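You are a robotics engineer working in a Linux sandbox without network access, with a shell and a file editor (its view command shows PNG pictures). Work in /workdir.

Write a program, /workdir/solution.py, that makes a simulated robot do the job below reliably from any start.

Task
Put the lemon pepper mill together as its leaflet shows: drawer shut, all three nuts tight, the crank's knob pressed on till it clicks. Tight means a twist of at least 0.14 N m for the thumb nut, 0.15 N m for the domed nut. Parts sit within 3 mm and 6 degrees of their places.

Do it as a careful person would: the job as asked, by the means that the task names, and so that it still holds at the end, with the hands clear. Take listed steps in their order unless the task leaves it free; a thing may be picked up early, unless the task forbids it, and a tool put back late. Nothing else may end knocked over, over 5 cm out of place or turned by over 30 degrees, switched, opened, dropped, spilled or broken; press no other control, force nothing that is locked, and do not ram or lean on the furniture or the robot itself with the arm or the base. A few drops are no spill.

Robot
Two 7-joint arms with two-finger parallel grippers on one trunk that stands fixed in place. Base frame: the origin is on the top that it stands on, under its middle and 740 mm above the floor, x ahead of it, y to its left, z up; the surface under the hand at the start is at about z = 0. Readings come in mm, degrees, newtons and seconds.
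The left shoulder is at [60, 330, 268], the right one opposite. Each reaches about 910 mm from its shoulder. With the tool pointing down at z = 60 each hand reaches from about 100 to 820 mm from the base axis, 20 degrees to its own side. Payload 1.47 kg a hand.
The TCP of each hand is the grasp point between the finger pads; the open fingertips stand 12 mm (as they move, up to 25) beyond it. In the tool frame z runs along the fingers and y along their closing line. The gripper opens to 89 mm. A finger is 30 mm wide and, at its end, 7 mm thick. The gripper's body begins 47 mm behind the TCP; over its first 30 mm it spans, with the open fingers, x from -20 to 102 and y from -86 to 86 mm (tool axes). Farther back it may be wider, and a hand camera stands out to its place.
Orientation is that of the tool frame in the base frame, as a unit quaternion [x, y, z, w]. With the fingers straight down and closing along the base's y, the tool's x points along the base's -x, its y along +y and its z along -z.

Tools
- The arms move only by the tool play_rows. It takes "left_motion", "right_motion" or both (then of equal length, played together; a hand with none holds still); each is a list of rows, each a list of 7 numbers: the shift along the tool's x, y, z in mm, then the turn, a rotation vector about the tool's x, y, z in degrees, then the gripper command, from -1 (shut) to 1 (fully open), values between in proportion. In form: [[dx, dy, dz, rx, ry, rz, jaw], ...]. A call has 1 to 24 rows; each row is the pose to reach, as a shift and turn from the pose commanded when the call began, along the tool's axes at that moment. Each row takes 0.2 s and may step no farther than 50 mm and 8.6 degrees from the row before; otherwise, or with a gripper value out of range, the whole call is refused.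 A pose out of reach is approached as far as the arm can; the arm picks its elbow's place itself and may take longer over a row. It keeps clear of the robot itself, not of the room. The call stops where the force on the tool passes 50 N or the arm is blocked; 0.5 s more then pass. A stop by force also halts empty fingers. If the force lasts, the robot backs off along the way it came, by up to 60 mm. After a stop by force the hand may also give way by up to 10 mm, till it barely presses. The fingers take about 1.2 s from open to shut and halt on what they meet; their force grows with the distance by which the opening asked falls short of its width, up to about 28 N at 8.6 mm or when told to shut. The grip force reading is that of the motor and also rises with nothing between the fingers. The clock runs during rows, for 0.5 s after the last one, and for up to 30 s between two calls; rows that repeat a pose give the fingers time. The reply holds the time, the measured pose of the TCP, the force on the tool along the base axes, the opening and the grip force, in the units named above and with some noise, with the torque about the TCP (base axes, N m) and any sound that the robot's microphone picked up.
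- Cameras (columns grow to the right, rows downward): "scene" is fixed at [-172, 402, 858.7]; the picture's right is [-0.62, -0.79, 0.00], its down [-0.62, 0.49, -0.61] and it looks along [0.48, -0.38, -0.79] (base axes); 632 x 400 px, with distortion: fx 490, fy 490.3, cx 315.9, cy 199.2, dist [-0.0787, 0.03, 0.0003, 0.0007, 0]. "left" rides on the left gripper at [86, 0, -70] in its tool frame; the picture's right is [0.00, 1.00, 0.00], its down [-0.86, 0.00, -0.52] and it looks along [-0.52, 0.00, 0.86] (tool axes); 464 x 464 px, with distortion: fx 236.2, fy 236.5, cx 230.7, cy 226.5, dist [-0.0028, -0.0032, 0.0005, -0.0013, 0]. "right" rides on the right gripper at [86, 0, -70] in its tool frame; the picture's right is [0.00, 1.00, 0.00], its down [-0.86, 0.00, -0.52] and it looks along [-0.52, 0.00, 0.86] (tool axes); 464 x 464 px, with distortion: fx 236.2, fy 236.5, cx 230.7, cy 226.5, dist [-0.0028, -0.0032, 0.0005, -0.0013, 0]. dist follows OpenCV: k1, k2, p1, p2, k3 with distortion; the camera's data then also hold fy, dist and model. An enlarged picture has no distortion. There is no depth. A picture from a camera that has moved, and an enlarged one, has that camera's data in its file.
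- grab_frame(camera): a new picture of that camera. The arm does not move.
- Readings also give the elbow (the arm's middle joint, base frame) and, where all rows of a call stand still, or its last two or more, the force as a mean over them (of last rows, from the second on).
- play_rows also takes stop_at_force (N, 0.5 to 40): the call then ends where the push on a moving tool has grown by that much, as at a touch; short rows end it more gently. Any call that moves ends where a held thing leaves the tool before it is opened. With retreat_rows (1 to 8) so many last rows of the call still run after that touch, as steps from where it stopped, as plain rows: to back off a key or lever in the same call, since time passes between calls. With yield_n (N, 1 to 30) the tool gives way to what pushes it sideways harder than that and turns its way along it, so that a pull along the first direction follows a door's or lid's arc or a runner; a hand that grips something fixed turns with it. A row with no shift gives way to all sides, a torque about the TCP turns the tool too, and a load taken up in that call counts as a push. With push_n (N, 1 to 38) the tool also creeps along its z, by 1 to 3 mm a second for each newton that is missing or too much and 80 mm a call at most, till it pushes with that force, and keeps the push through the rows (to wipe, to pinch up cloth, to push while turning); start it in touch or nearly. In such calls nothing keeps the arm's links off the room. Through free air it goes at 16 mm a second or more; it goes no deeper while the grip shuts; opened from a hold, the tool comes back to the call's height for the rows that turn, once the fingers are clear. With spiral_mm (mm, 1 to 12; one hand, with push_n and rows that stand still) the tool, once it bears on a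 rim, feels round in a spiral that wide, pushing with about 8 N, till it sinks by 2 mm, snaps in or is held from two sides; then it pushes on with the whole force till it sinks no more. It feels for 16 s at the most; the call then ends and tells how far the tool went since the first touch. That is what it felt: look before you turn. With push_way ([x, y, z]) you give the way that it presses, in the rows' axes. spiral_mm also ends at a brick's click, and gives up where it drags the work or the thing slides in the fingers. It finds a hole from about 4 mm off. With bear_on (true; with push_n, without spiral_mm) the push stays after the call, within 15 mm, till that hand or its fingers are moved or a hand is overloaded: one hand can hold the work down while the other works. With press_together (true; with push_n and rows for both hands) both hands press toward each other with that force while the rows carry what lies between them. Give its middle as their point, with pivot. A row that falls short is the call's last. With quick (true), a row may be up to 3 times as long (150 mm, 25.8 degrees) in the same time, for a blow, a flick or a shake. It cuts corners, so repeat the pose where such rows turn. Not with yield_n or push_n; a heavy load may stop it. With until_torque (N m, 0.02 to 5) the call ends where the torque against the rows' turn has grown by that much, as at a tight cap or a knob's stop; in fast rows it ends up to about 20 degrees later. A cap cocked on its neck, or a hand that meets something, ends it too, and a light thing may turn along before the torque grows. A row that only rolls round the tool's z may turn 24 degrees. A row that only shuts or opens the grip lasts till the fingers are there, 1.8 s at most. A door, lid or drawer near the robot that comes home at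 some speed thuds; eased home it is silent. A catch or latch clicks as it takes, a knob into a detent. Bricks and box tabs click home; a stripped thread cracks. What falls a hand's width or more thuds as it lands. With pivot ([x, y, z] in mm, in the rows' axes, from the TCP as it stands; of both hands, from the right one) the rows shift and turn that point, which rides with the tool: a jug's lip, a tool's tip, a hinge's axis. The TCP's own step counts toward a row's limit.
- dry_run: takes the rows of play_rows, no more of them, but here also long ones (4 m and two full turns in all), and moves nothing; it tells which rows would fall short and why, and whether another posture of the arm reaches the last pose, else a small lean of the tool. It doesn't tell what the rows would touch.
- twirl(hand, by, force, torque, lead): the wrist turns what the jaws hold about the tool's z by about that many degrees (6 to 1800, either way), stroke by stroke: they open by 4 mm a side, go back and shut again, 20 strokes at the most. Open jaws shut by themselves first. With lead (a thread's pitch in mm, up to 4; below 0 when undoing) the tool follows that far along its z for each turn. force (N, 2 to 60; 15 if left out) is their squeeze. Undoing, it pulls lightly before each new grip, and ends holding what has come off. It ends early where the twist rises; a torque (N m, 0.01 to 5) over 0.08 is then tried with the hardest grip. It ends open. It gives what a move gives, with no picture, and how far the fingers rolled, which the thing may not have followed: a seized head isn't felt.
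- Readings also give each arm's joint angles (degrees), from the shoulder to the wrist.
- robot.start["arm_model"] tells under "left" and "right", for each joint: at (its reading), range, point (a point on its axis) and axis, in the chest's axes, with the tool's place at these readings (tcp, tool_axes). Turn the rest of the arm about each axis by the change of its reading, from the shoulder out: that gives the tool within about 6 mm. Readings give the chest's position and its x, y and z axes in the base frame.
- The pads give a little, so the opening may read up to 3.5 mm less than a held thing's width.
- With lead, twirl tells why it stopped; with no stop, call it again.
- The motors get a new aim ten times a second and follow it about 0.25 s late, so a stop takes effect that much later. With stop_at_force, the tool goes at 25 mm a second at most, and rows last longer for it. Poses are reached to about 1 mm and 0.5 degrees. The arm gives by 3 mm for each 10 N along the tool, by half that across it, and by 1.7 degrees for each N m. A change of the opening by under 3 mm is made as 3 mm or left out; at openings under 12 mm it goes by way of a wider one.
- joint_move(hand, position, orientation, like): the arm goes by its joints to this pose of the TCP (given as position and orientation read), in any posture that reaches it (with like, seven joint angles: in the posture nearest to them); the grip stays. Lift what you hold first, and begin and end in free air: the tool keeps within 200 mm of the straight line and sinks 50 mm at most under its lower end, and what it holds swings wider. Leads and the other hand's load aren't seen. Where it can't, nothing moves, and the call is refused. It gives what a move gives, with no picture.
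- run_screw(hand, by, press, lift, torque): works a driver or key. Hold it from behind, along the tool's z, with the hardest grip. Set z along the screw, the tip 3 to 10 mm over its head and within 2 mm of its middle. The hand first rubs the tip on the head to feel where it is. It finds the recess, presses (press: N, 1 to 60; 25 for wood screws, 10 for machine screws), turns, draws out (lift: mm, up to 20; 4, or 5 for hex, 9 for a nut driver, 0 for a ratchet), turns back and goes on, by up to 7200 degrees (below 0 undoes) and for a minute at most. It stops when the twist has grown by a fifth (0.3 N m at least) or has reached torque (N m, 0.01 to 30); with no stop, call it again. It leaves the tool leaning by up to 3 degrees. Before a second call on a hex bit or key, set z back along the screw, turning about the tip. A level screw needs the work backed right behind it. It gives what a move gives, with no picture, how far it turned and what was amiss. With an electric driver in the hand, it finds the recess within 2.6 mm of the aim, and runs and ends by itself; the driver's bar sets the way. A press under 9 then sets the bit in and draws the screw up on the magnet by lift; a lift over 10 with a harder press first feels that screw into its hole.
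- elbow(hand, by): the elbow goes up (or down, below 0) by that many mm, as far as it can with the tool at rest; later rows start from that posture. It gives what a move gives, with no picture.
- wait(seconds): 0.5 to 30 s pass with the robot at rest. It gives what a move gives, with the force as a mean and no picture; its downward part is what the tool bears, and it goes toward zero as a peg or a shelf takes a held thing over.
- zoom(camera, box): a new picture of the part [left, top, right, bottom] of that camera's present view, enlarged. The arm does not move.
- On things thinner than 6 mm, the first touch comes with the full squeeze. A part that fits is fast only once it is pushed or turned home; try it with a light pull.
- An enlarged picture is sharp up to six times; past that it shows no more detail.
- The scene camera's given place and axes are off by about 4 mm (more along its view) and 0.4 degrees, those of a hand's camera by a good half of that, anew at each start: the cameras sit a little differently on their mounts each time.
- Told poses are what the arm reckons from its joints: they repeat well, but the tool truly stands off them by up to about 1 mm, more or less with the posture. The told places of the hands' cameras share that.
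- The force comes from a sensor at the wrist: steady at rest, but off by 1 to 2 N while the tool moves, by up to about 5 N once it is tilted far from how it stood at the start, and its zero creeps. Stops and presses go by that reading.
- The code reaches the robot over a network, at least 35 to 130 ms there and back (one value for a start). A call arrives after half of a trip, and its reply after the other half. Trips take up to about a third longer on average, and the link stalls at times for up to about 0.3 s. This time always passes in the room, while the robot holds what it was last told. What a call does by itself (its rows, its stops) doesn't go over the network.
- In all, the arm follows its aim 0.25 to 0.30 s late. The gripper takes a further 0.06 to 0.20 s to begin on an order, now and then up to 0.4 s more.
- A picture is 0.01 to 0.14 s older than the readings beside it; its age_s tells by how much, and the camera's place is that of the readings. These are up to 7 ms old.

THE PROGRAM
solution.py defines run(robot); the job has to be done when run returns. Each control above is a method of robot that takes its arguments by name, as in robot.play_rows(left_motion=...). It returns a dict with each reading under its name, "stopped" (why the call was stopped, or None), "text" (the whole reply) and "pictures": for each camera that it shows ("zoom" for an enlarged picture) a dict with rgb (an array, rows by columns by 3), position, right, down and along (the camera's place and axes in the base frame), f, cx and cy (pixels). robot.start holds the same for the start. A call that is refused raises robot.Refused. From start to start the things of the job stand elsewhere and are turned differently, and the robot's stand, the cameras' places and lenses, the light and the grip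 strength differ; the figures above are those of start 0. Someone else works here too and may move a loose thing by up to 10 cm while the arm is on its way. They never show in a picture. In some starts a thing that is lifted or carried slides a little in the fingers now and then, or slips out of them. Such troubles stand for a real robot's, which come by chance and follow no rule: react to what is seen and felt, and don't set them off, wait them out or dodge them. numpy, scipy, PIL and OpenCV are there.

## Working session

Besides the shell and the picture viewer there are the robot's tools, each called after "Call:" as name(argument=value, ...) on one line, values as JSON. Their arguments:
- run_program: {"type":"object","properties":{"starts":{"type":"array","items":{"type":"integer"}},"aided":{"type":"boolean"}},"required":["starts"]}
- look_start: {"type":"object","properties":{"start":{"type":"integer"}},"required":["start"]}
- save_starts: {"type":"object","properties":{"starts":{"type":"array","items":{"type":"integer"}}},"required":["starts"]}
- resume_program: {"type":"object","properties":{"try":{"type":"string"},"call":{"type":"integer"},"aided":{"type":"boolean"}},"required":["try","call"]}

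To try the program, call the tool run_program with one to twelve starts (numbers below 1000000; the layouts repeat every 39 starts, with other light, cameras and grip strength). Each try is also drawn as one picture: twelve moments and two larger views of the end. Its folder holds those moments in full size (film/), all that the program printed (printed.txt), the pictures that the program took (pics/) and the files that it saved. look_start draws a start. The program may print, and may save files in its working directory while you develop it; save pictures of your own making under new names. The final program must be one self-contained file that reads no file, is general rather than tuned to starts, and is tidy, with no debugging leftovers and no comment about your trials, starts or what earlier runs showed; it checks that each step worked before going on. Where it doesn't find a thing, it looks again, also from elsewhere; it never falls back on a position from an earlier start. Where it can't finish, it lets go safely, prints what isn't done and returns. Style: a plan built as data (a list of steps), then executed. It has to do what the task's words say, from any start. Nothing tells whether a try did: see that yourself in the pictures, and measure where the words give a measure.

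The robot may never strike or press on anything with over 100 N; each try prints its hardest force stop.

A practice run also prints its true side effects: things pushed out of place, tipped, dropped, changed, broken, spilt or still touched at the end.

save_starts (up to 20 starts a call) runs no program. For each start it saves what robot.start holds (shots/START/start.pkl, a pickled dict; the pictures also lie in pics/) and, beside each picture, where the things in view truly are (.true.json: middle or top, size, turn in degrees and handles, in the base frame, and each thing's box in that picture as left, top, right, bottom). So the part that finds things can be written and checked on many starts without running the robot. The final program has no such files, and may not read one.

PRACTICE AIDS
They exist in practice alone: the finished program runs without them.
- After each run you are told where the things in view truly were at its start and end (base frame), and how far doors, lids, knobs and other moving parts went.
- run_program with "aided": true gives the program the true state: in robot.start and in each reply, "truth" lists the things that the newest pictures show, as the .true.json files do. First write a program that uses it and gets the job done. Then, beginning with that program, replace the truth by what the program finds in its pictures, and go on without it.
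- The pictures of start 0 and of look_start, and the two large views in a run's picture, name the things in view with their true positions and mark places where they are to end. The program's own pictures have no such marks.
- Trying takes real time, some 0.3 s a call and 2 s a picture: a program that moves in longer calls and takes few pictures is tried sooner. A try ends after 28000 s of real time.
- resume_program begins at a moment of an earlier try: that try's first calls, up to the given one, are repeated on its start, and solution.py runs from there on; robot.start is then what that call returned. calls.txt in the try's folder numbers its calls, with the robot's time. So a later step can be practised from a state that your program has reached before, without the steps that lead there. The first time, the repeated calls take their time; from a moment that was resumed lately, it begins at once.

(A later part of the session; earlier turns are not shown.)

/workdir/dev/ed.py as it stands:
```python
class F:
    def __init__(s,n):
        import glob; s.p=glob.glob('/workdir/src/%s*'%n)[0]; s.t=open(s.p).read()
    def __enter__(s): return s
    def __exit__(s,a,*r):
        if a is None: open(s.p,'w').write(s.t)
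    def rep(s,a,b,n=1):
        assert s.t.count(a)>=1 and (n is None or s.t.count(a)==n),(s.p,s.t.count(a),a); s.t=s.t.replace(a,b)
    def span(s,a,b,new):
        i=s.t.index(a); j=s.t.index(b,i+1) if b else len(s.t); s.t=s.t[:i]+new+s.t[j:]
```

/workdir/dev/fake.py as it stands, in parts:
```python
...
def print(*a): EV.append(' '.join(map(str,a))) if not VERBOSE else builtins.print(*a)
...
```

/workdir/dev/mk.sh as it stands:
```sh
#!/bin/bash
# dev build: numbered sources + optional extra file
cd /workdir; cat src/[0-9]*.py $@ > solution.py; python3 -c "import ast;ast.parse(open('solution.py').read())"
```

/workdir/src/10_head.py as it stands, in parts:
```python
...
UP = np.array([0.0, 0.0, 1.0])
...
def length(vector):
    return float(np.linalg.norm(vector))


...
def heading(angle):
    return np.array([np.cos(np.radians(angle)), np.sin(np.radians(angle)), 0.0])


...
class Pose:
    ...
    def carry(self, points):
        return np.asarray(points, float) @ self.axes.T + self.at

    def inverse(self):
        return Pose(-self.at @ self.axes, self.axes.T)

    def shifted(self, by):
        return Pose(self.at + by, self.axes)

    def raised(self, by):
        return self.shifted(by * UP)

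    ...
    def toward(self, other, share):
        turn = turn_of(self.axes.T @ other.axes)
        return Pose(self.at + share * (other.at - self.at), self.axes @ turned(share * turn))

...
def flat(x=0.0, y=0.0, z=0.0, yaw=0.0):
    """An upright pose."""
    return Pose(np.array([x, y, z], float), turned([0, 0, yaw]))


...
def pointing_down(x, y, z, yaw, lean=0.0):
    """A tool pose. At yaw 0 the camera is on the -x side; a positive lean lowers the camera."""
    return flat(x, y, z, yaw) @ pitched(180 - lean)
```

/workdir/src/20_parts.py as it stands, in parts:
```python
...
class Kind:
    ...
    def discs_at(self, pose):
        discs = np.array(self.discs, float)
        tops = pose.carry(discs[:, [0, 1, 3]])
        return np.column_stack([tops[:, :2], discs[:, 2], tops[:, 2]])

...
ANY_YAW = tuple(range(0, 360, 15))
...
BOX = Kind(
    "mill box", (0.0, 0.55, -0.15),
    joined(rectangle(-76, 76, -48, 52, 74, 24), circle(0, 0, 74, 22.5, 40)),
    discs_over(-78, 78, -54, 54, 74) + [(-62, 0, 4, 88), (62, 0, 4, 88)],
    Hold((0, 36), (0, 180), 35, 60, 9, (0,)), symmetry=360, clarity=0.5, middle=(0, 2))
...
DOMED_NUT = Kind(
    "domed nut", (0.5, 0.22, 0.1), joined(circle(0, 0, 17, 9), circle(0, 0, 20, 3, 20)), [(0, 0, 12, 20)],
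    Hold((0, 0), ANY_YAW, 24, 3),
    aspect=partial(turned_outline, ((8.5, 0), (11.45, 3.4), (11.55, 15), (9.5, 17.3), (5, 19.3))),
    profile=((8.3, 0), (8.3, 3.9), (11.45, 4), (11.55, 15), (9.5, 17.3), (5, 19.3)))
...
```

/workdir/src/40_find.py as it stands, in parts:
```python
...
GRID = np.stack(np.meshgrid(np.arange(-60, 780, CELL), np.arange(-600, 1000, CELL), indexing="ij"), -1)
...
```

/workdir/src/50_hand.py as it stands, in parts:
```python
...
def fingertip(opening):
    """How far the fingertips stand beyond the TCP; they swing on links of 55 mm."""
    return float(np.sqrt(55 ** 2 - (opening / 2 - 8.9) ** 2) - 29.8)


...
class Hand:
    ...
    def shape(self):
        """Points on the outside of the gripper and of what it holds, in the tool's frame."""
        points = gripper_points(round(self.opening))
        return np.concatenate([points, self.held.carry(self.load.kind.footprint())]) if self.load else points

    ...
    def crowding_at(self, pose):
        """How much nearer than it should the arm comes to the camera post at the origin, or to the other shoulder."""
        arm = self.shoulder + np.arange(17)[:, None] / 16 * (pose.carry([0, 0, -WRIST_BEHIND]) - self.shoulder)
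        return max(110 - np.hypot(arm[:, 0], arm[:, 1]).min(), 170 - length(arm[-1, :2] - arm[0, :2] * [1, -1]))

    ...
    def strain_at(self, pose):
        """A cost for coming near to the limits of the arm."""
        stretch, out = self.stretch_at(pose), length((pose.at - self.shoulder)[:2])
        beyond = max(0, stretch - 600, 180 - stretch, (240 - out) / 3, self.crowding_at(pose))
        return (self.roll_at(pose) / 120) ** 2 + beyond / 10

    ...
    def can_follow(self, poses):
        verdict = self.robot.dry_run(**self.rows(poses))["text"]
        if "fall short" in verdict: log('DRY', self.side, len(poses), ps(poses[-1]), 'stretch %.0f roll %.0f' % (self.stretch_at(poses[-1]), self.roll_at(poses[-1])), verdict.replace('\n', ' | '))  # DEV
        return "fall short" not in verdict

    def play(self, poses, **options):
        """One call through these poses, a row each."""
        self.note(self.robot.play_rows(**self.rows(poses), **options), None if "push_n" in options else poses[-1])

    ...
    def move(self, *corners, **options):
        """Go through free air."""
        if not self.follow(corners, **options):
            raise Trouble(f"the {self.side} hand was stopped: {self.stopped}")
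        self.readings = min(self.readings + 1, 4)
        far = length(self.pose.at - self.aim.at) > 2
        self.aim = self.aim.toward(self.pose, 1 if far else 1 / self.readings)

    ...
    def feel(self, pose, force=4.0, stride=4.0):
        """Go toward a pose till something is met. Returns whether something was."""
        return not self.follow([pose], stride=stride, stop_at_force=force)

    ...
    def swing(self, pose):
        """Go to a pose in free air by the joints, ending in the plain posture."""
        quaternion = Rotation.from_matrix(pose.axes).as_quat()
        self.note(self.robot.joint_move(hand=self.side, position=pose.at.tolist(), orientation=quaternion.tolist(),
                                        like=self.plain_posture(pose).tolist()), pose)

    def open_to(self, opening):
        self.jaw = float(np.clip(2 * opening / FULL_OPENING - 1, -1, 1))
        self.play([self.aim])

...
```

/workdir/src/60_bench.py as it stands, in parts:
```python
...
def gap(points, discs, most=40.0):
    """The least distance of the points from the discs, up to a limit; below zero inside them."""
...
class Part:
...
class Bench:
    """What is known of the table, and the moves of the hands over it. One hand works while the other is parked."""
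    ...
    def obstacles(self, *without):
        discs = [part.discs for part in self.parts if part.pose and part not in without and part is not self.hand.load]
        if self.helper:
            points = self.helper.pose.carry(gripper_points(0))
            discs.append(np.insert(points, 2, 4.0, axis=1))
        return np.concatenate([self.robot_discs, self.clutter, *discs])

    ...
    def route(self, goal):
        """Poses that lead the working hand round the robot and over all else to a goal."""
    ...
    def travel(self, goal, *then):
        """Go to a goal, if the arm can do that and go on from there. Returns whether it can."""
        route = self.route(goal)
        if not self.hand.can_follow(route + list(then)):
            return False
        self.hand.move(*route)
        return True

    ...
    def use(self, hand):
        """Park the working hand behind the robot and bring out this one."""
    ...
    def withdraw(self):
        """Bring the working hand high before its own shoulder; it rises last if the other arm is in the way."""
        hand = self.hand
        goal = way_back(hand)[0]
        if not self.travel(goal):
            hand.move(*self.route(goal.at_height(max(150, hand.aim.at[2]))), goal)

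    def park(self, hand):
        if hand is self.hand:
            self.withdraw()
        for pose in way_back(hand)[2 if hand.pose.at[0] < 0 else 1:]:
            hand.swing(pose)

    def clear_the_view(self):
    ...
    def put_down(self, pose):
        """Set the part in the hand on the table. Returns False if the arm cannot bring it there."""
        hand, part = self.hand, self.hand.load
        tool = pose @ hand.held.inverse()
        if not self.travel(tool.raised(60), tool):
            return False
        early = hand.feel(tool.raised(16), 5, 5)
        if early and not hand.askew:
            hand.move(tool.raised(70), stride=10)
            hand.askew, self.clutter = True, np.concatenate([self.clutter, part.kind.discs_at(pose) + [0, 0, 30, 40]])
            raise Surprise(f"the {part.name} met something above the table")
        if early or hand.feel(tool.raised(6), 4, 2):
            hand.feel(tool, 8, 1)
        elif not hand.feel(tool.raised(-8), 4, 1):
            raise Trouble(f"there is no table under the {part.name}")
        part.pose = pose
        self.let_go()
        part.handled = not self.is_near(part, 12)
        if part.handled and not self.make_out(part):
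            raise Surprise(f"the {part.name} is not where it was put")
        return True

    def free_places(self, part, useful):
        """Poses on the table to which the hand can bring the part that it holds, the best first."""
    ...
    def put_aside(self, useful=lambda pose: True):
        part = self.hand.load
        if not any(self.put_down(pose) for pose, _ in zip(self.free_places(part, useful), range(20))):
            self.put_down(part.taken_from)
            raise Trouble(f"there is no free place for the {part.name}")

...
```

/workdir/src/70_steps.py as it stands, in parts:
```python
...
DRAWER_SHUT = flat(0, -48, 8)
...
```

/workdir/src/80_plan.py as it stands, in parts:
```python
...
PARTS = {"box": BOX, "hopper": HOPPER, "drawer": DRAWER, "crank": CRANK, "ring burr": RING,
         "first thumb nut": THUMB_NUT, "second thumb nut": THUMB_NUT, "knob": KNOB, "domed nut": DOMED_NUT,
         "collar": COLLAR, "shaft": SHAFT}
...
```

Call:
run_program(starts=[465,491,430,434,436,444,431,439,457,462])

```text
start 465: the program ran to its end; ended at 1406 s after 1043 calls; force stops 0; side effects: none; picture: runs/061_start465/film.png
truly, at the start (base frame, mm): mill box middle [357.0, 103.0, 44.0], turned -85.0 degrees; mill drawer middle [205.0, 303.0, 20.0], turned -25.0 degrees; ring burr middle [317.0, 291.0, 14.0], turned -169.0 degrees; burr shaft middle [472.0, 316.0, 46.0], turned -35.0 degrees; copper hopper middle [213.0, 67.0, 18.0], turned 68.0 degrees; setting collar middle [181.0, -120.0, 7.0], turned 110.0 degrees; crank middle [264.0, -163.0, 12.0], turned -60.0 degrees; thumb nut middle [428.0, -42.0, 8.0], turned 114.0 degrees; thumb nut middle [350.0, -244.0, 8.0], turned 107.0 degrees; domed nut middle [334.0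, -48.0, 10.0], turned -125.0 degrees; crank knob middle [502.0, -169.0, 17.0], turned -54.0 degrees; juice glass middle [350.0, -310.0, 31.0], turned -90.0 degrees; large cone middle [260.0, -360.0, 28.0], turned -90.0 degrees; spouted juice bowl middle [388.0, -425.0, 20.0], turned -90.0 degrees; leaflet middle [619.0, 77.0, 133.0], turned -90.0 degrees; drip coaster middle [240.0, -450.0, 8.0], turned -90.0 degrees
truly, at the end (base frame, mm): mill box middle [358.0, 104.0, 44.0], turned -85.0 degrees; mill drawer middle [340.0, 103.0, 28.0], turned -85.0 degrees; ring burr middle [358.0, 104.0, 70.0], turned 179.0 degrees; burr shaft middle [358.0, 103.0, 102.0], turned -98.0 degrees; copper hopper middle [358.0, 104.0, 92.0], turned -84.0 degrees; setting collar middle [358.0, 103.0, 117.0], turned 83.0 degrees; crank middle [361.0, 68.0, 137.0], turned -84.0 degrees; thumb nut middle [363.0, 42.0, 86.0], turned 70.0 degrees; thumb nut middle [352.0, 166.0, 86.0], turned 87.0 degrees; domed nut middle [358.0, 103.0, 147.0], turned 57.0 degrees; crank knob middle [366.0, 32.0, 151.0], turned 97.0 degrees; juicer base middle [331.0, -575.0, 54.0], turned -90.0 degrees; spouted juice bowl middle [388.0, -425.0, 20.0], turned -90.0 degrees; juice glass middle [350.0, -310.0, 31.0], turned -90.0 degrees; large cone middle [260.0, -360.0, 28.0], turned -90.0 degrees; drip coaster middle [240.0, -450.0, 8.0], turned -90.0 degrees

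start 491: the program ran to its end; ended at 1825 s after 981 calls; force stops 0; side effects: pm ring broken; picture: runs/061_start491/film.png
truly, at the start (base frame, mm): mill box middle [342.0, -38.0, 44.0], turned -118.0 degrees; mill drawer middle [171.0, 209.0, 20.0], turned -120.0 degrees; ring burr middle [326.0, 318.0, 14.0], turned -178.0 degrees; burr shaft middle [383.0, 321.0, 46.0], turned 86.0 degrees; copper hopper middle [350.0, 180.0, 18.0], turned 171.0 degrees; setting collar middle [232.0, -221.0, 7.0], turned 105.0 degrees; crank middle [143.0, -18.0, 12.0], turned 158.0 degrees; thumb nut middle [150.0, -321.0, 8.0], turned 111.0 degrees; thumb nut middle [352.0, 99.0, 8.0], turned 169.0 degrees; domed nut middle [286.0, -172.0, 10.0], turned -153.0 degrees; crank knob middle [162.0, -143.0, 17.0], turned -155.0 degrees; leaflet middle [560.0, 112.0, 133.0], turned -90.0 degrees; juice glass middle [300.0, -360.0, 31.0], turned -90.0 degrees; large cone middle [210.0, -410.0, 28.0], turned -90.0 degrees
truly, at the end (base frame, mm): mill box middle [342.0, -38.0, 44.0], turned -118.0 degrees; mill drawer middle [326.0, -29.0, 28.0], turned -118.0 degrees; ring burr middle [-11061.0, 154.0, -60743.0], turned -127.0 degrees; burr shaft middle [383.0, 321.0, 46.0], turned 86.0 degrees; copper hopper middle [350.0, 180.0, 18.0], turned 171.0 degrees; setting collar middle [232.0, -221.0, 7.0], turned 105.0 degrees; crank middle [143.0, -18.0, 12.0], turned 158.0 degrees; thumb nut middle [150.0, -321.0, 8.0], turned 111.0 degrees; thumb nut middle [352.0, 99.0, 8.0], turned 169.0 degrees; domed nut middle [286.0, -172.0, 10.0], turned -153.0 degrees; crank knob middle [162.0, -143.0, 17.0], turned -155.0 degrees
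Trying to set the ring burr in: the left hand was stopped: stopped in row 5 (left hand): the held thing left the tool; the commanded pose is now the measured one.
Trying to set the ring burr in: the ring burr is nowhere to be seen.
Trying to set the ring burr in: the ring burr is nowhere to be seen.
Trying to set the ring burr in: the ring burr is nowhere to be seen.
Trying to set the ring burr in: the ring burr is nowhere to be seen.
Trying to set the ring burr in: the ring burr is nowhere to be seen.
Trying to set the ring burr in: the ring burr is nowhere to be seen.
Trying to set the ring burr in: the ring burr is nowhere to be seen.
Not done: set the ring burr in; set the shaft in; set the hopper on; set the first thumb nut on; tighten the first thumb nut; set the second thumb nut on; tighten the second thumb nut; set the collar on; set the crank on; set the domed nut on; tighten the domed nut; turn the crank along the box; set the knob on; press the knob on; true the crank.

start 430: the program ran to its end; ended at 1584 s after 1123 calls; force stops 0; side effects: none; picture: runs/061_start430/film.png
truly, at the start (base frame, mm): mill box middle [372.0, 94.0, 44.0], turned -115.0 degrees; mill drawer middle [404.0, 297.0, 20.0], turned 95.0 degrees; ring burr middle [224.0, -35.0, 14.0], turned 55.0 degrees; burr shaft middle [274.0, 230.0, 46.0], turned -117.0 degrees; copper hopper middle [293.0, 400.0, 18.0], turned 12.0 degrees; setting collar middle [297.0, -180.0, 7.0], turned 90.0 degrees; crank middle [404.0, -64.0, 12.0], turned -87.0 degrees; thumb nut middle [293.0, -124.0, 8.0], turned 13.0 degrees; thumb nut middle [130.0, -246.0, 8.0], turned -83.0 degrees; domed nut middle [431.0, -150.0, 10.0], turned -21.0 degrees; crank knob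 middle [303.0, -41.0, 17.0], turned 77.0 degrees; juice glass middle [350.0, -310.0, 31.0], turned -90.0 degrees; leaflet middle [581.0, 116.0, 133.0], turned -92.0 degrees; large cone middle [260.0, -360.0, 28.0], turned -90.0 degrees; spouted juice bowl middle [388.0, -425.0, 20.0], turned -90.0 degrees
truly, at the end (base frame, mm): mill box middle [371.0, 94.0, 44.0], turned -115.0 degrees; mill drawer middle [355.0, 102.0, 28.0], turned -115.0 degrees; ring burr middle [372.0, 94.0, 70.0], turned 35.0 degrees; burr shaft middle [371.0, 93.0, 102.0], turned 52.0 degrees; copper hopper middle [372.0, 94.0, 92.0], turned -115.0 degrees; setting collar middle [372.0, 94.0, 117.0], turned 78.0 degrees; crank middle [357.0, 61.0, 137.0], turned -114.0 degrees; thumb nut middle [397.0, 151.0, 86.0], turned 123.0 degrees; thumb nut middle [345.0, 38.0, 86.0], turned -109.0 degrees; domed nut middle [371.0, 93.0, 147.0], turned -14.0 degrees; crank knob middle [342.0, 28.0, 151.0], turned -176.0 degrees
Trying to set the crank on: the left hand was stopped: stopped in row 2 (left hand): the held thing left the tool; the commanded pose is now the measured one.

start 434: the program ran to its end; ended at 1732 s after 1235 calls; force stops 0; side effects: none; picture: runs/061_start434/film.png
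truly, at the start (base frame, mm): mill box middle [379.0, 66.0, 44.0], turned -8.0 degrees; mill drawer middle [240.0, 367.0, 20.0], turned -147.0 degrees; ring burr middle [223.0, 103.0, 14.0], turned 42.0 degrees; burr shaft middle [364.0, 261.0, 46.0], turned -179.0 degrees; copper hopper middle [387.0, 394.0, 18.0], turned -76.0 degrees; setting collar middle [105.0, -59.0, 7.0], turned 15.0 degrees; crank middle [208.0, -3.0, 12.0], turned -73.0 degrees; thumb nut middle [428.0, 204.0, 8.0], turned 65.0 degrees; thumb nut middle [395.0, -111.0, 8.0], turned -60.0 degrees; domed nut middle [356.0, 170.0, 10.0], turned 32.0 degrees; crank knob middle [303.0, -198.0, 17.0], turned -133.0 degrees; juice glass middle [350.0, -260.0, 31.0], turned -90.0 degrees; large cone middle [260.0, -310.0, 28.0], turned -90.0 degrees; leaflet middle [604.0, 148.0, 133.0], turned -92.0 degrees; spouted juice bowl middle [388.0, -375.0, 20.0], turned -90.0 degrees; drip coaster middle [240.0, -400.0, 8.0], turned -90.0 degrees
truly, at the end (base frame, mm): mill box middle [379.0, 65.0, 44.0], turned -8.0 degrees; mill drawer middle [377.0, 47.0, 28.0], turned -8.0 degrees; ring burr middle [379.0, 65.0, 70.0], turned -45.0 degrees; burr shaft middle [380.0, 65.0, 102.0], turned -111.0 degrees; copper hopper middle [379.0, 65.0, 92.0], turned 172.0 degrees; setting collar middle [380.0, 65.0, 117.0], turned 67.0 degrees; crank middle [415.0, 61.0, 137.0], turned -7.0 degrees; thumb nut middle [441.0, 56.0, 86.0], turned -36.0 degrees; thumb nut middle [318.0, 74.0, 86.0], turned -39.0 degrees; domed nut middle [380.0, 65.0, 147.0], turned 174.0 degrees; crank knob middle [452.0, 57.0, 151.0], turned 0.0 degrees
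Trying to set the hopper on: the left hand was stopped: stopped in row 2 (left hand): the held thing left the tool; the commanded pose is now the measured one.
Trying to set the knob on: the right hand was stopped: stopped in row 16 (right hand): the held thing left the tool; the commanded pose is now the measured one.

start 436: the program ran to its end; ended at 1445 s after 1056 calls; force stops 0; side effects: none; picture: runs/061_start436/film.png
truly, at the start (base frame, mm): mill box middle [257.0, 496.0, 44.0], turned 107.0 degrees; mill drawer middle [209.0, 708.0, 20.0], turned 125.0 degrees; ring burr middle [73.0, 656.0, 14.0], turned -132.0 degrees; burr shaft middle [452.0, 801.0, 46.0], turned -165.0 degrees; copper hopper middle [393.0, 639.0, 18.0], turned -96.0 degrees; setting collar middle [356.0, 361.0, 7.0], turned -115.0 degrees; crank middle [250.0, 205.0, 12.0], turned 159.0 degrees; thumb nut middle [459.0, 401.0, 8.0], turned -18.0 degrees; thumb nut middle [402.0, 298.0, 8.0], turned 35.0 degrees; domed nut middle [110.0, 435.0, 10.0], turned 170.0 degrees; crank knob middle [400.0, 459.0, 17.0], turned -22.0 degrees; juice glass middle [350.0, 90.0, 31.0], turned -90.0 degrees; spouted juice bowl middle [388.0, -25.0, 20.0], turned -90.0 degrees; large cone middle [260.0, 40.0, 28.0], turned -90.0 degrees; juicer base middle [331.0, -175.0, 54.0], turned -90.0 degrees; drip coaster middle [240.0, -50.0, 8.0], turned -90.0 degrees
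truly, at the end (base frame, mm): mill box middle [286.0, 496.0, 44.0], turned 106.0 degrees; mill drawer middle [304.0, 501.0, 28.0], turned 106.0 degrees; ring burr middle [286.0, 497.0, 70.0], turned 170.0 degrees; burr shaft middle [286.0, 497.0, 102.0], turned 3.0 degrees; copper hopper middle [287.0, 496.0, 92.0], turned -75.0 degrees; setting collar middle [286.0, 497.0, 117.0], turned -39.0 degrees; crank middle [276.0, 531.0, 137.0], turned 107.0 degrees; thumb nut middle [269.0, 556.0, 86.0], turned -81.0 degrees; thumb nut middle [303.0, 437.0, 86.0], turned 127.0 degrees; domed nut middle [286.0, 497.0, 147.0], turned 106.0 degrees; crank knob middle [266.0, 566.0, 151.0], turned 27.0 degrees; leaflet middle [609.0, 500.0, 133.0], turned -90.0 degrees

start 444: the program ran to its end; ended at 1378 s after 1003 calls; force stops 0; side effects: none; picture: runs/061_start444/film.png
truly, at the start (base frame, mm): mill box middle [347.0, 101.0, 44.0], turned -84.0 degrees; mill drawer middle [83.0, 180.0, 20.0], turned 36.0 degrees; ring burr middle [223.0, 417.0, 14.0], turned 41.0 degrees; burr shaft middle [289.0, 229.0, 46.0], turned -97.0 degrees; copper hopper middle [375.0, 291.0, 18.0], turned 109.0 degrees; setting collar middle [87.0, -53.0, 7.0], turned 18.0 degrees; crank middle [218.0, 65.0, 12.0], turned 109.0 degrees; thumb nut middle [267.0, -44.0, 8.0], turned -60.0 degrees; thumb nut middle [403.0, -187.0, 8.0], turned -42.0 degrees; domed nut middle [406.0, -71.0, 10.0], turned -176.0 degrees; crank knob middle [165.0, -252.0, 17.0], turned 171.0 degrees; leaflet middle [559.0, 100.0, 133.0], turned -90.0 degrees; juice glass middle [300.0, -310.0, 31.0], turned -90.0 degrees
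truly, at the end (base frame, mm): mill box middle [348.0, 101.0, 44.0], turned -84.0 degrees; mill drawer middle [330.0, 99.0, 28.0], turned -84.0 degrees; ring burr middle [347.0, 101.0, 70.0], turned 17.0 degrees; burr shaft middle [347.0, 102.0, 102.0], turned -84.0 degrees; copper hopper middle [398.0, 248.0, 18.0], turned 92.0 degrees; setting collar middle [87.0, -53.0, 7.0], turned 18.0 degrees; crank middle [198.0, -117.0, 12.0], turned 110.0 degrees; thumb nut middle [267.0, -44.0, 8.0], turned -60.0 degrees; thumb nut middle [403.0, -187.0, 8.0], turned -42.0 degrees; domed nut middle [406.0, -71.0, 10.0], turned -176.0 degrees; crank knob middle [165.0, -252.0, 17.0], turned 171.0 degrees
Trying to slide the drawer in: the right hand was stopped: stopped in row 4 (right hand): the held thing left the tool; the commanded pose is now the measured one.
Trying to set the hopper on: the left hand was stopped: stopped in row 8 (left hand): the held thing left the tool; the commanded pose is now the measured one.
Trying to set the hopper on: the hopper is nowhere to be seen.
Trying to set the hopper on: the hopper is nowhere to be seen.
Trying to set the hopper on: the hopper is nowhere to be seen.
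Trying to set the hopper on: the hopper is nowhere to be seen.
Trying to set the hopper on: the hopper is nowhere to be seen.
Trying to set the hopper on: the hopper is nowhere to be seen.
Trying to set the hopper on: the hopper is nowhere to be seen.
Not done: set the hopper on; set the first thumb nut on; tighten the first thumb nut; set the second thumb nut on; tighten the second thumb nut; set the collar on; set the crank on; set the domed nut on; tighten the domed nut; turn the crank along the box; set the knob on; press the knob on; true the crank.

start 431: the program ran to its end; ended at 2017 s after 1487 calls; force stops 0; side effects: none; picture: runs/061_start431/film.png
truly, at the start (base frame, mm): mill box middle [361.0, 25.0, 44.0], turned -62.0 degrees; mill drawer middle [307.0, 224.0, 20.0], turned -6.0 degrees; ring burr middle [226.0, 218.0, 14.0], turned 94.0 degrees; burr shaft middle [194.0, 299.0, 46.0], turned -60.0 degrees; copper hopper middle [433.0, 210.0, 18.0], turned -95.0 degrees; setting collar middle [478.0, -230.0, 7.0], turned 14.0 degrees; crank middle [172.0, -187.0, 12.0], turned -127.0 degrees; thumb nut middle [172.0, 76.0, 8.0], turned 175.0 degrees; thumb nut middle [363.0, -101.0, 8.0], turned 125.0 degrees; domed nut middle [112.0, 22.0, 10.0], turned 125.0 degrees; crank knob middle [238.0, -69.0, 17.0], turned 146.0 degrees; leaflet middle [606.0, 69.0, 133.0], turned -93.0 degrees; juice glass middle [350.0, -360.0, 31.0], turned -90.0 degrees
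truly, at the end (base frame, mm): mill box middle [373.0, 47.0, 44.0], turned -75.0 degrees; mill drawer middle [356.0, 43.0, 28.0], turned -75.0 degrees; ring burr middle [374.0, 46.0, 70.0], turned 66.0 degrees; burr shaft middle [374.0, 46.0, 102.0], turned -178.0 degrees; copper hopper middle [374.0, 46.0, 92.0], turned -75.0 degrees; setting collar middle [374.0, 46.0, 117.0], turned 43.0 degrees; crank middle [383.0, 12.0, 137.0], turned -75.0 degrees; thumb nut middle [357.0, 106.0, 86.0], turned 160.0 degrees; thumb nut middle [389.0, -13.0, 86.0], turned -84.0 degrees; domed nut middle [374.0, 46.0, 147.0], turned -30.0 degrees; crank knob middle [393.0, -24.0, 151.0], turned 158.0 degrees; juice glass middle [350.0, -360.0, 31.0], turned -90.0 degrees; spouted juice bowl middle [388.0, -475.0, 20.0], turned -90.0 degrees; juicer base middle [331.0, -625.0, 54.0], turned -90.0 degrees; large cone middle [260.0, -410.0, 28.0], turned -90.0 degrees; drip coaster middle [240.0, -500.0, 8.0], turned -90.0 degrees
Trying to slide the drawer in: the drawer has slipped in the fingers.
Trying to slide the drawer in: the box is not where it was.
Trying to slide the drawer in: the drawer is nowhere to be seen.
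Trying to slide the drawer in: the drawer has missed the ledge.
Trying to set the domed nut on: the domed nut has slipped in the fingers.
Trying to set the domed nut on: the right hand was stopped: stopped in row 2 (right hand): the held thing left the tool; the commanded pose is now the measured one.

start 439: the program ran to its end; ended at 1580 s after 1156 calls; force stops 0; side effects: none; picture: runs/061_start439/film.png
truly, at the start (base frame, mm): mill box middle [335.0, 323.0, 44.0], turned 93.0 degrees; mill drawer middle [166.0, 483.0, 20.0], turned -63.0 degrees; ring burr middle [197.0, 295.0, 14.0], turned 17.0 degrees; burr shaft middle [269.0, 496.0, 46.0], turned 150.0 degrees; copper hopper middle [423.0, 580.0, 18.0], turned 149.0 degrees; setting collar middle [232.0, 26.0, 7.0], turned -16.0 degrees; crank middle [369.0, 151.0, 12.0], turned 82.0 degrees; thumb nut middle [184.0, 377.0, 8.0], turned -1.0 degrees; thumb nut middle [344.0, 36.0, 8.0], turned 159.0 degrees; domed nut middle [189.0, -26.0, 10.0], turned -138.0 degrees; crank knob middle [120.0, 174.0, 17.0], turned 42.0 degrees; leaflet middle [606.0, 202.0, 133.0], turned -90.0 degrees; juice glass middle [350.0, -110.0, 31.0], turned -90.0 degrees; spouted juice bowl middle [388.0, -225.0, 20.0], turned -90.0 degrees; large cone middle [260.0, -160.0, 28.0], turned -90.0 degrees
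truly, at the end (base frame, mm): mill box middle [334.0, 352.0, 44.0], turned 124.0 degrees; mill drawer middle [349.0, 363.0, 28.0], turned 124.0 degrees; ring burr middle [335.0, 352.0, 70.0], turned 66.0 degrees; burr shaft middle [335.0, 353.0, 102.0], turned -70.0 degrees; copper hopper middle [335.0, 352.0, 92.0], turned 123.0 degrees; setting collar middle [335.0, 353.0, 117.0], turned 109.0 degrees; crank middle [315.0, 382.0, 137.0], turned 124.0 degrees; thumb nut middle [369.0, 300.0, 86.0], turned -38.0 degrees; thumb nut middle [300.0, 404.0, 86.0], turned 130.0 degrees; domed nut middle [335.0, 353.0, 147.0], turned -56.0 degrees; crank knob middle [294.0, 412.0, 151.0], turned 108.0 degrees

start 457: the program ran to its end; ended at 1508 s after 1103 calls; force stops 0; side effects: none; picture: runs/061_start457/film.png
truly, at the start (base frame, mm): mill box middle [351.0, 106.0, 44.0], turned -107.0 degrees; mill drawer middle [217.0, 358.0, 20.0], turned 18.0 degrees; burr shaft middle [389.0, 451.0, 46.0], turned 56.0 degrees; copper hopper middle [372.0, 321.0, 18.0], turned 27.0 degrees; setting collar middle [339.0, -38.0, 7.0], turned -135.0 degrees; crank middle [143.0, 218.0, 12.0], turned -135.0 degrees; thumb nut middle [122.0, -6.0, 8.0], turned 140.0 degrees; thumb nut middle [460.0, -34.0, 8.0], turned 153.0 degrees; domed nut middle [222.0, -23.0, 10.0], turned 135.0 degrees; crank knob middle [223.0, 163.0, 17.0], turned 95.0 degrees; leaflet middle [604.0, 197.0, 133.0], turned -90.0 degrees; juice glass middle [350.0, -210.0, 31.0], turned -90.0 degrees; large cone middle [260.0, -260.0, 28.0], turned -90.0 degrees
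truly, at the end (base frame, mm): mill box middle [351.0, 105.0, 44.0], turned -107.0 degrees; mill drawer middle [334.0, 110.0, 28.0], turned -107.0 degrees; ring burr middle [351.0, 105.0, 70.0], turned 141.0 degrees; burr shaft middle [351.0, 105.0, 102.0], turned -30.0 degrees; copper hopper middle [351.0, 106.0, 92.0], turned 73.0 degrees; setting collar middle [351.0, 105.0, 117.0], turned -47.0 degrees; crank middle [341.0, 71.0, 137.0], turned -106.0 degrees; thumb nut middle [369.0, 165.0, 86.0], turned 18.0 degrees; thumb nut middle [333.0, 46.0, 86.0], turned 179.0 degrees; domed nut middle [351.0, 105.0, 147.0], turned -105.0 degrees; crank knob middle [331.0, 36.0, 151.0], turned 92.0 degrees; juicer base middle [331.0, -475.0, 54.0], turned -90.0 degrees; leaflet middle [609.0, -475.0, 133.0], turned -90.0 degrees; spouted juice bowl middle [388.0, -325.0, 20.0], turned -90.0 degrees; drive spindle middle [245.0, -600.0, 39.0], turned -90.0 degrees; drip coaster middle [240.0, -350.0, 8.0], turned -90.0 degrees

start 462: the program ran to its end; ended at 1357 s after 1246 calls; force stops 0; side effects: pm dome is still touched; picture: runs/061_start462/film.png
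truly, at the start (base frame, mm): mill box middle [387.0, 267.0, 44.0], turned -4.0 degrees; mill drawer middle [209.0, 467.0, 20.0], turned -98.0 degrees; ring burr middle [222.0, 186.0, 14.0], turned -20.0 degrees; burr shaft middle [480.0, 558.0, 46.0], turned 28.0 degrees; copper hopper middle [179.0, 584.0, 18.0], turned 8.0 degrees; setting collar middle [161.0, 11.0, 7.0], turned 94.0 degrees; crank middle [419.0, 159.0, 12.0], turned 178.0 degrees; thumb nut middle [269.0, 311.0, 8.0], turned 51.0 degrees; thumb nut middle [289.0, 129.0, 8.0], turned -82.0 degrees; domed nut middle [266.0, 374.0, 10.0], turned 149.0 degrees; crank knob middle [471.0, -43.0, 17.0], turned 140.0 degrees; juice glass middle [350.0, -110.0, 31.0], turned -90.0 degrees; large cone middle [260.0, -160.0, 28.0], turned -90.0 degrees; leaflet middle [611.0, 296.0, 133.0], turned -88.0 degrees; spouted juice bowl middle [388.0, -225.0, 20.0], turned -90.0 degrees
truly, at the end (base frame, mm): mill box middle [386.0, 388.0, 44.0], turned 26.0 degrees; mill drawer middle [394.0, 372.0, 28.0], turned 26.0 degrees; ring burr middle [386.0, 388.0, 70.0], turned 50.0 degrees; burr shaft middle [387.0, 388.0, 102.0], turned 24.0 degrees; copper hopper middle [387.0, 389.0, 92.0], turned 25.0 degrees; setting collar middle [387.0, 388.0, 117.0], turned 149.0 degrees; crank middle [401.0, 355.0, 136.0], turned -66.0 degrees; thumb nut middle [330.0, 362.0, 86.0], turned 42.0 degrees; thumb nut middle [442.0, 415.0, 86.0], turned -42.0 degrees; domed nut middle [264.0, 370.0, 24.0], turned 143.0 degrees; crank knob middle [471.0, -43.0, 17.0], turned 140.0 degrees; leaflet middle [611.0, 296.0, 133.0], turned -88.0 degrees
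Trying to set the second thumb nut on: the second thumb nut is not where it was.
Trying to set the domed nut on: there is no free place for the domed nut.
Trying to set the domed nut on: there is no free place for the domed nut.
Trying to set the domed nut on: there is no free place for the domed nut.
Trying to set the domed nut on: there is no free place for the domed nut.
Trying to set the domed nut on: there is no free place for the domed nut.
Trying to set the domed nut on: there is no free place for the domed nut.
Trying to set the domed nut on: there is no free place for the domed nut.
Trying to set the domed nut on: there is no free place for the domed nut.
Not done: set the domed nut on; tighten the domed nut; turn the crank along the box; set the knob on; press the knob on; true the crank.
Trying to take the hands away: there is no free place for the domed nut.
Trying to take the hands away: there is no free place for the domed nut.
Trying to take the hands away: there is no free place for the domed nut.
Trying to take the hands away: there is no free place for the domed nut.
Trying to take the hands away: there is no free place for the domed nut.
Trying to take the hands away: there is no free place for the domed nut.
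Trying to take the hands away: there is no free place for the domed nut.
Trying to take the hands away: there is no free place for the domed nut.
```

```bash
cd /workdir; awk '{print $4}' runs/061_start462/calls.txt | sed -n '760,1246p' | uniq -c | awk '{printf "%s:%s ", $2, $1}' | sed 's/play_rows/p/g; s/dry_run/D/g; s/joint_move/J/g; s/wait/w/g; s/zoom/z/g'; echo; python3 - <<'EOF'
import glob,cv2,numpy as np
ims=[]
for s in (444,462,491):
    im=cv2.imread('runs/061_start%d/film.png'%s); ims.append(im[600:1000])
cv2.imwrite('dev/m2.png',np.vstack(ims))
print(sorted(glob.glob('runs/061_start444/film/*'))[-3:], sorted(glob.glob('runs/061_start462/pics/*'))[-4:])
EOF
cat $(ls runs/061_start462/pics/*.json | tail -1) | tr -d ' \n' | cut -c1-500
```

```text
p:5 w:2 p:17 w:1 z:1 D:1 p:2 w:1 z:1 D:1 p:2 w:1 z:1 D:1 p:5 w:1 z:1 p:1 D:1 p:1 D:1 p:1 w:1 z:1 D:1 p:1 w:1 z:1 p:1 w:1 z:1 p:7 w:1 z:1 D:1 p:2 w:1 z:1 D:1 p:2 w:1 z:1 D:1 p:8 w:1 z:1 p:1 D:1 p:1 D:1 p:1 w:1 z:1 D:1 p:1 w:1 z:1 p:1 w:1 z:1 p:6 D:1 p:1 w:1 z:1 D:1 p:1 w:1 z:1 D:1 p:1 J:4 D:1 p:3 w:1 z:1 D:1 p:4 w:1 z:1 p:1 D:21 w:1 D:21 w:1 D:21 w:1 D:21 w:1 D:21 w:1 D:21 w:1 D:21 w:1 D:21 w:1 D:21 w:1 D:21 w:1 D:21 w:1 D:21 w:1 D:21 w:1 D:21 w:1 D:21 w:1 D:21 
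['runs/061_start444/film/09_1006s.png', 'runs/061_start444/film/10_1176s.png', 'runs/061_start444/film/11_1378s.png'] ['runs/061_start462/pics/945_zoom.json', 'runs/061_start462/pics/945_zoom.png', 'runs/061_start462/pics/952_zoom.json', 'runs/061_start462/pics/952_zoom.png']
{"position":[320.8,404.2,120.9],"right":[0.5012,-0.8653,0.0011],"down":[-0.8311,-0.481,0.2793],"along":[-0.2411,-0.1409,-0.9602],"f":1399.9,"cx":221.6,"cy":-204.5,"age_s":0.122}
```

View /workdir/dev/m2.png

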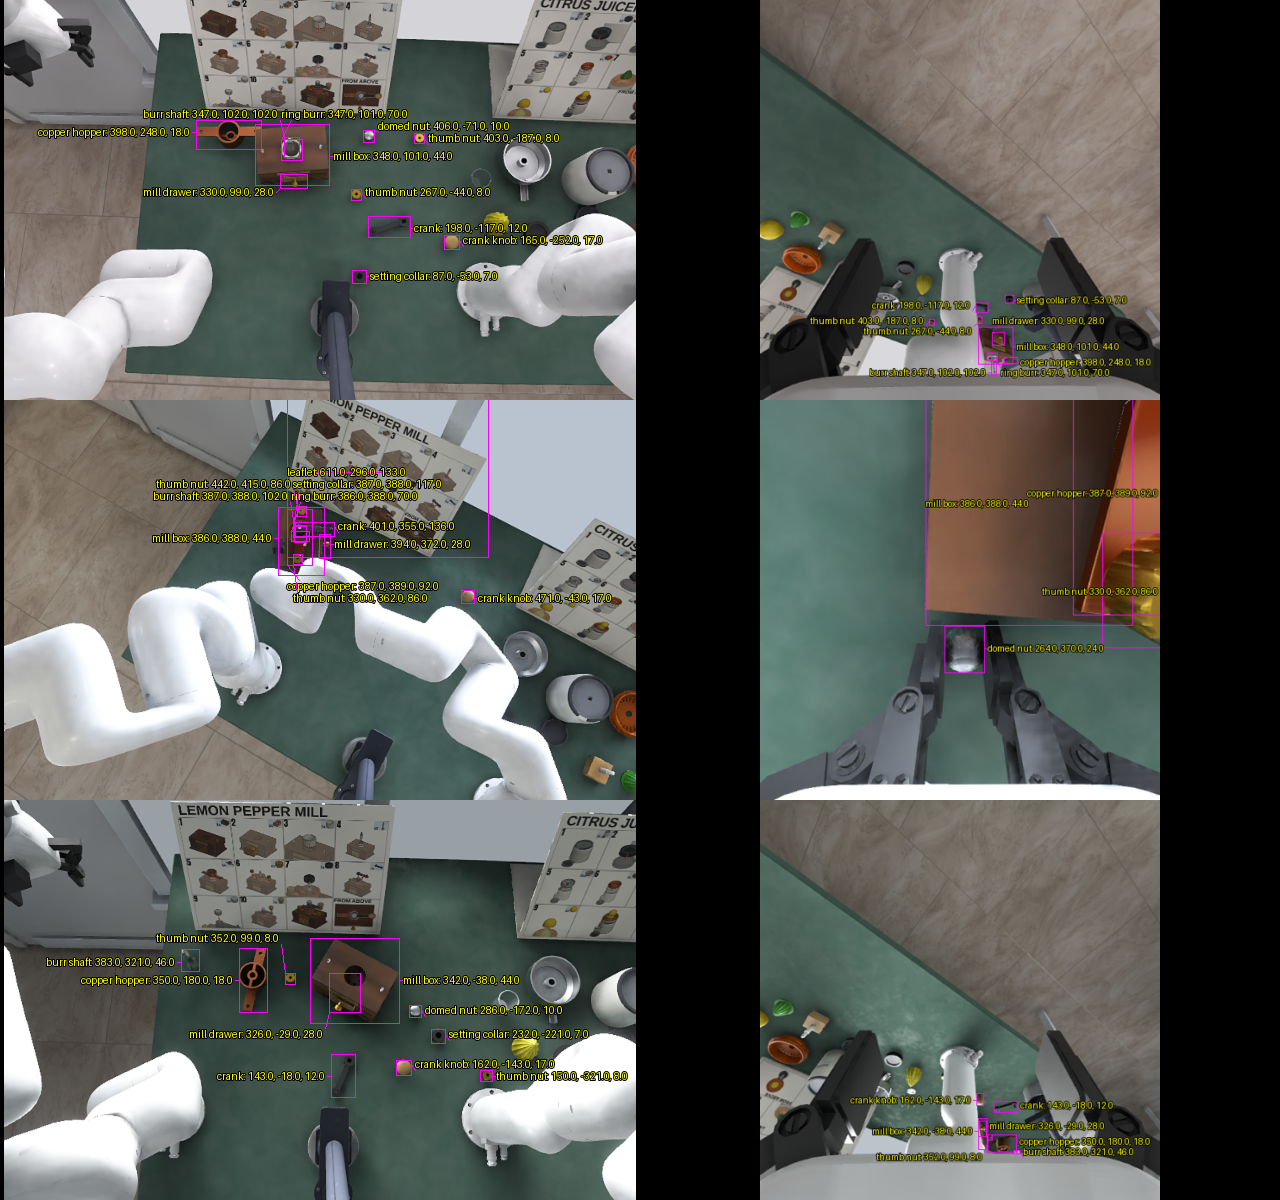

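```bash
cd /workdir/dev && python3 - <<'EOF'
from ed import F
with F('60') as f:
    f.rep('''    def park(self, hand):
''', '''    def work_free(self):
        """Leave a tight spot on a slant, away from the robot's body. Returns False if there is no room for that."""
        hand, discs, points = self.hand, self.obstacles(), self.hand.shape()
        goals = [hand.aim.shifted(60 * heading(way) + rise * UP) for way, rise in product(ANY_YAW, (110, 50, 0))]
        for goal in sorted(goals, key=hand.crowding_at):
            room = min(gap(hand.aim.toward(goal, share).carry(points), discs) for share in np.linspace(0.1, 1, 10))
            if room > 5 and hand.crowding_at(goal) < hand.crowding_at(hand.aim) and hand.can_follow([goal]):
                hand.move(goal, stride=12)
                return True
        return False

    def park(self, hand):
''')
    f.rep('''        if not self.travel(tool.raised(60), tool):
            return False
''', '''        just_lifted = pose is part.taken_from and length(tool.at - hand.aim.at) < 20
        if not just_lifted and not self.travel(tool.raised(60), tool):
            return False
''')
    f.rep('''        part = self.hand.load
        if not any(self.put_down(pose) for pose, _ in zip(self.free_places(part, useful), range(20))):
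''', '''        """Set the part in the hand in a free place, or else back where it was."""
        def placed():
            return any(self.put_down(pose) for pose, _ in zip(self.free_places(part, useful), range(20)))

        part = self.hand.load
        if not placed() and not (self.work_free() and placed()):
''')
EOF
cd /workdir; cat > /tmp/drv.py <<'EOF'

def run(robot):
    bench = Bench(robot, [Part(name, kind) for name, kind in PARTS.items()])
    bench.clear_the_view()
    hand = bench.hands[0]; bench.use(hand)
    box = flat(386, 388, 0, 26)
    for name, pose in {"box": box, "drawer": box @ DRAWER_SHUT, "ring burr": box @ flat(z=56), "shaft": box @ flat(z=56), "hopper": box @ flat(z=74),
                       "first thumb nut": box @ flat(62, 0, 78), "second thumb nut": box @ flat(-62, 0, 78), "collar": box @ flat(z=110),
                       "crank": flat(387, 388, 126, -66), "knob": flat(471, -43), "domed nut": flat(266, 374)}.items():
        bench.part(name).pose = pose
    bench.clutter = np.concatenate([BOX.discs_at(flat(387, 267, 0, -4)), [(209, 467, 58, 39), (222, 186, 22, 28), (480, 558, 15, 93), (179, 584, 78, 36),
                                    (161, 11, 15, 14), (419, 159, 50, 23), (269, 311, 11, 16), (289, 129, 11, 16)]])
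    bench.on_table = (GRID[..., 0] > 80) & (GRID[..., 0] < 500) & (GRID[..., 1] > -60) & (GRID[..., 1] < 600)
    part = bench.part("domed nut")
    tool = pointing_down(266, 374, 4.3, -150, -15) @ flat(6, 0, -fingertip(24))
    hand.open_to(40)
    hand.move(*bench.route(pointing_down(266, 374, 75, -150)))
    hand.move(tool @ flat(z=-35)); print('met', hand.feel(tool)); hand.open_to(0); print('opening', hand.opening)
    hand.load, hand.hold, hand.held, part.taken_from = part, DOMED_NUT.hold, hand.pose.inverse() @ part.pose, part.pose
    hand.move(hand.aim @ flat(z=-15), stride=10)
    bench.put_aside(); print('moved', part.pose.at)
    bench.withdraw(); print('withdrawn', hand.pose.at)
    raise RuntimeError("end of the test driver; this is not the solution")
EOF
dev/mk.sh /tmp/drv.py
```

```text
(no output)
```

Call:
run_program(starts=[462], aided=true)

```text
start 462: the program crashed; ended at 35 s after 13 calls; force stops 0; side effects: none; picture: runs/062_start462/film.png
truly, at the start (base frame, mm): mill box middle [387.0, 267.0, 44.0], turned -4.0 degrees; mill drawer middle [209.0, 467.0, 20.0], turned -98.0 degrees; ring burr middle [222.0, 186.0, 14.0], turned -20.0 degrees; burr shaft middle [480.0, 558.0, 46.0], turned 28.0 degrees; copper hopper middle [179.0, 584.0, 18.0], turned 8.0 degrees; setting collar middle [161.0, 11.0, 7.0], turned 94.0 degrees; crank middle [419.0, 159.0, 12.0], turned 178.0 degrees; thumb nut middle [269.0, 311.0, 8.0], turned 51.0 degrees; thumb nut middle [289.0, 129.0, 8.0], turned -82.0 degrees; domed nut middle [266.0, 374.0, 10.0], turned 149.0 degrees; crank knob middle [471.0, -43.0, 17.0], turned 140.0 degrees; juice glass middle [350.0, -110.0, 31.0], turned -90.0 degrees; large cone middle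 [260.0, -160.0, 28.0], turned -90.0 degrees; leaflet middle [611.0, 296.0, 133.0], turned -88.0 degrees; spouted juice bowl middle [388.0, -225.0, 20.0], turned -90.0 degrees
truly, at the end (base frame, mm): mill box middle [387.0, 267.0, 44.0], turned -4.0 degrees; mill drawer middle [209.0, 467.0, 20.0], turned -98.0 degrees; ring burr middle [222.0, 186.0, 14.0], turned -20.0 degrees; burr shaft middle [480.0, 558.0, 46.0], turned 28.0 degrees; copper hopper middle [179.0, 584.0, 18.0], turned 8.0 degrees; setting collar middle [161.0, 11.0, 7.0], turned 94.0 degrees; crank middle [419.0, 159.0, 12.0], turned 178.0 degrees; thumb nut middle [269.0, 311.0, 8.0], turned 51.0 degrees; thumb nut middle [289.0, 129.0, 8.0], turned -82.0 degrees; domed nut middle [266.0, 374.0, 10.0], turned 149.0 degrees; crank knob middle [471.0, -43.0, 17.0], turned 140.0 degrees; leaflet middle [611.0, 296.0, 133.0], turned -88.0 degrees
Traceback (most recent call last):
  File "solution.py", line 2236, in run
    hand.move(*bench.route(pointing_down(266, 374, 75, -150)))
    ~~~~~~~~~^^^^^^^^^^^^^^^^^^^^^^^^^^^^^^^^^^^^^^^^^^^^^^^^^
  File "solution.py", line 846, in move
    if not self.follow(corners, **options):
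           ~~~~~~~~~~~^^^^^^^^^^^^^^^^^^^^
  File "solution.py", line 841, in follow
    raise Trouble(f"the {self.side} arm fell short of its pose")
<run_path>.Trouble: the right arm fell short of its pose
```

```bash
cd /workdir; cp old/final_0635.py solution.py; grep -c '## DRY' runs/062_start462/trace.txt; grep '## DRY' runs/062_start462/trace.txt | cut -c1-260 | sed -n '1p;20,24p'; grep -v '## DRY' runs/062_start462/trace.txt | sed -E 's/ j \[[^]]*\]//; s/ T \[[^]]*\]//' | tail -n 20 | cut -c1-200
```

```text
0
t: 0.0 r __init__<__init__ [388.5  48.2 317.6] yaw 0.0 F [0. 0. 0.] w 88.8 
t: 0.0 l __init__<__init__ [ 68.4 730.5 362.5] yaw 0.0 F [0. 0. 0.] w 88.8 
t: 1.4 r follow<move<clear_the_view [388.1  47.6 400.4] yaw 0.1 F [0.2 0.1 0.2] w 88.8 
t: 2.4 l follow<move<clear_the_view [ 68.8 730.3 400.4] yaw 0.1 F [ 0.1  0.1 -0.3] w 88.8 
t: 7.0 r follow<move<clear_the_view [ 529.7 -501.4  400.2] yaw -68.8 F [ 0.  -0.2  0. ] w 88.8 
t: 8.6 l follow<move<clear_the_view [ 69.  730.5 400.3] yaw 0.0 F [ 0.  -0.1 -0.3] w 88.8 
t: 12.0 r swing<park<clear_the_view [ 125.9 -703.6  400.2] yaw 99.8 F [ 0.1 -0.1  0.2] w 88.8 
t: 14.0 r swing<park<clear_the_view [-285.9 -618.3  399.7] yaw 40.0 F [-0.3 -0.5 -0.2] w 88.8 
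t: 16.6 l swing<park<clear_the_view [125.8 704.8 399.7] yaw -99.8 F [-0.1  0.1 -0.2] w 88.8 
t: 19.3 l swing<park<clear_the_view [-283.4  619.6  399.8] yaw -40.0 F [ 0.  -0.1 -0.2] w 88.8 
t: 22.1 r swing<use [ 125.2 -704.3  399.7] yaw 100.0 F [0.  0.1 0.1] w 88.8 
t: 24.8 r swing<use [ 369.3 -443.8  399.9] yaw 160.1 F [0.1 0.1 0.1] w 88.8 
t: 26.3 r open_to [ 370.4 -443.2  400. ] yaw 160.1 F [ 0.  -0.1  0.2] w 39.6 
t: 31.7 r follow<move [415.3  78.7 160.8] yaw -163.3 F [ 0.1 -0.1  0.6] w 39.6 
t: 34.8 r follow<move [275.3 358.2  88.9] yaw -150.5 F [ 0.  -0.1  0.1] w 39.6 right hand out of reach, approached as far as the arm can: row 11 (row 11: the arm is stretched; short by 22.0 mm and 1.0
```

```bash
cd /workdir/dev && python3 - <<'EOF'
from ed import F
with F('60') as f:
    f.rep('"""Leave a tight spot on a slant, away from the robot\'s body. Returns False if there is no room for that."""', '"""Leave a spot at the limit of the arm\'s reach on a slant. Returns False if there is no room for that."""')
    f.rep('sorted(goals, key=hand.crowding_at)', 'sorted(goals, key=hand.strain_at)')
    f.rep('hand.crowding_at(goal) < hand.crowding_at(hand.aim)', 'hand.strain_at(goal) < hand.strain_at(hand.aim)')
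EOF
cd /workdir; python3 - <<'EOF'
s=open('/tmp/drv.py').read()
s=s.replace("hand.move(*bench.route(pointing_down(266, 374, 75, -150)))","hand.move(*bench.route((tool @ flat(z=-35)).shifted(np.array([-20, -90, 10]))))")
s=s.replace("    bench.withdraw(); print('withdrawn', hand.pose.at)\n","")
open('/tmp/drv.py','w').write(s)
EOF
dev/mk.sh /tmp/drv.py
```

```text
(no output)
```

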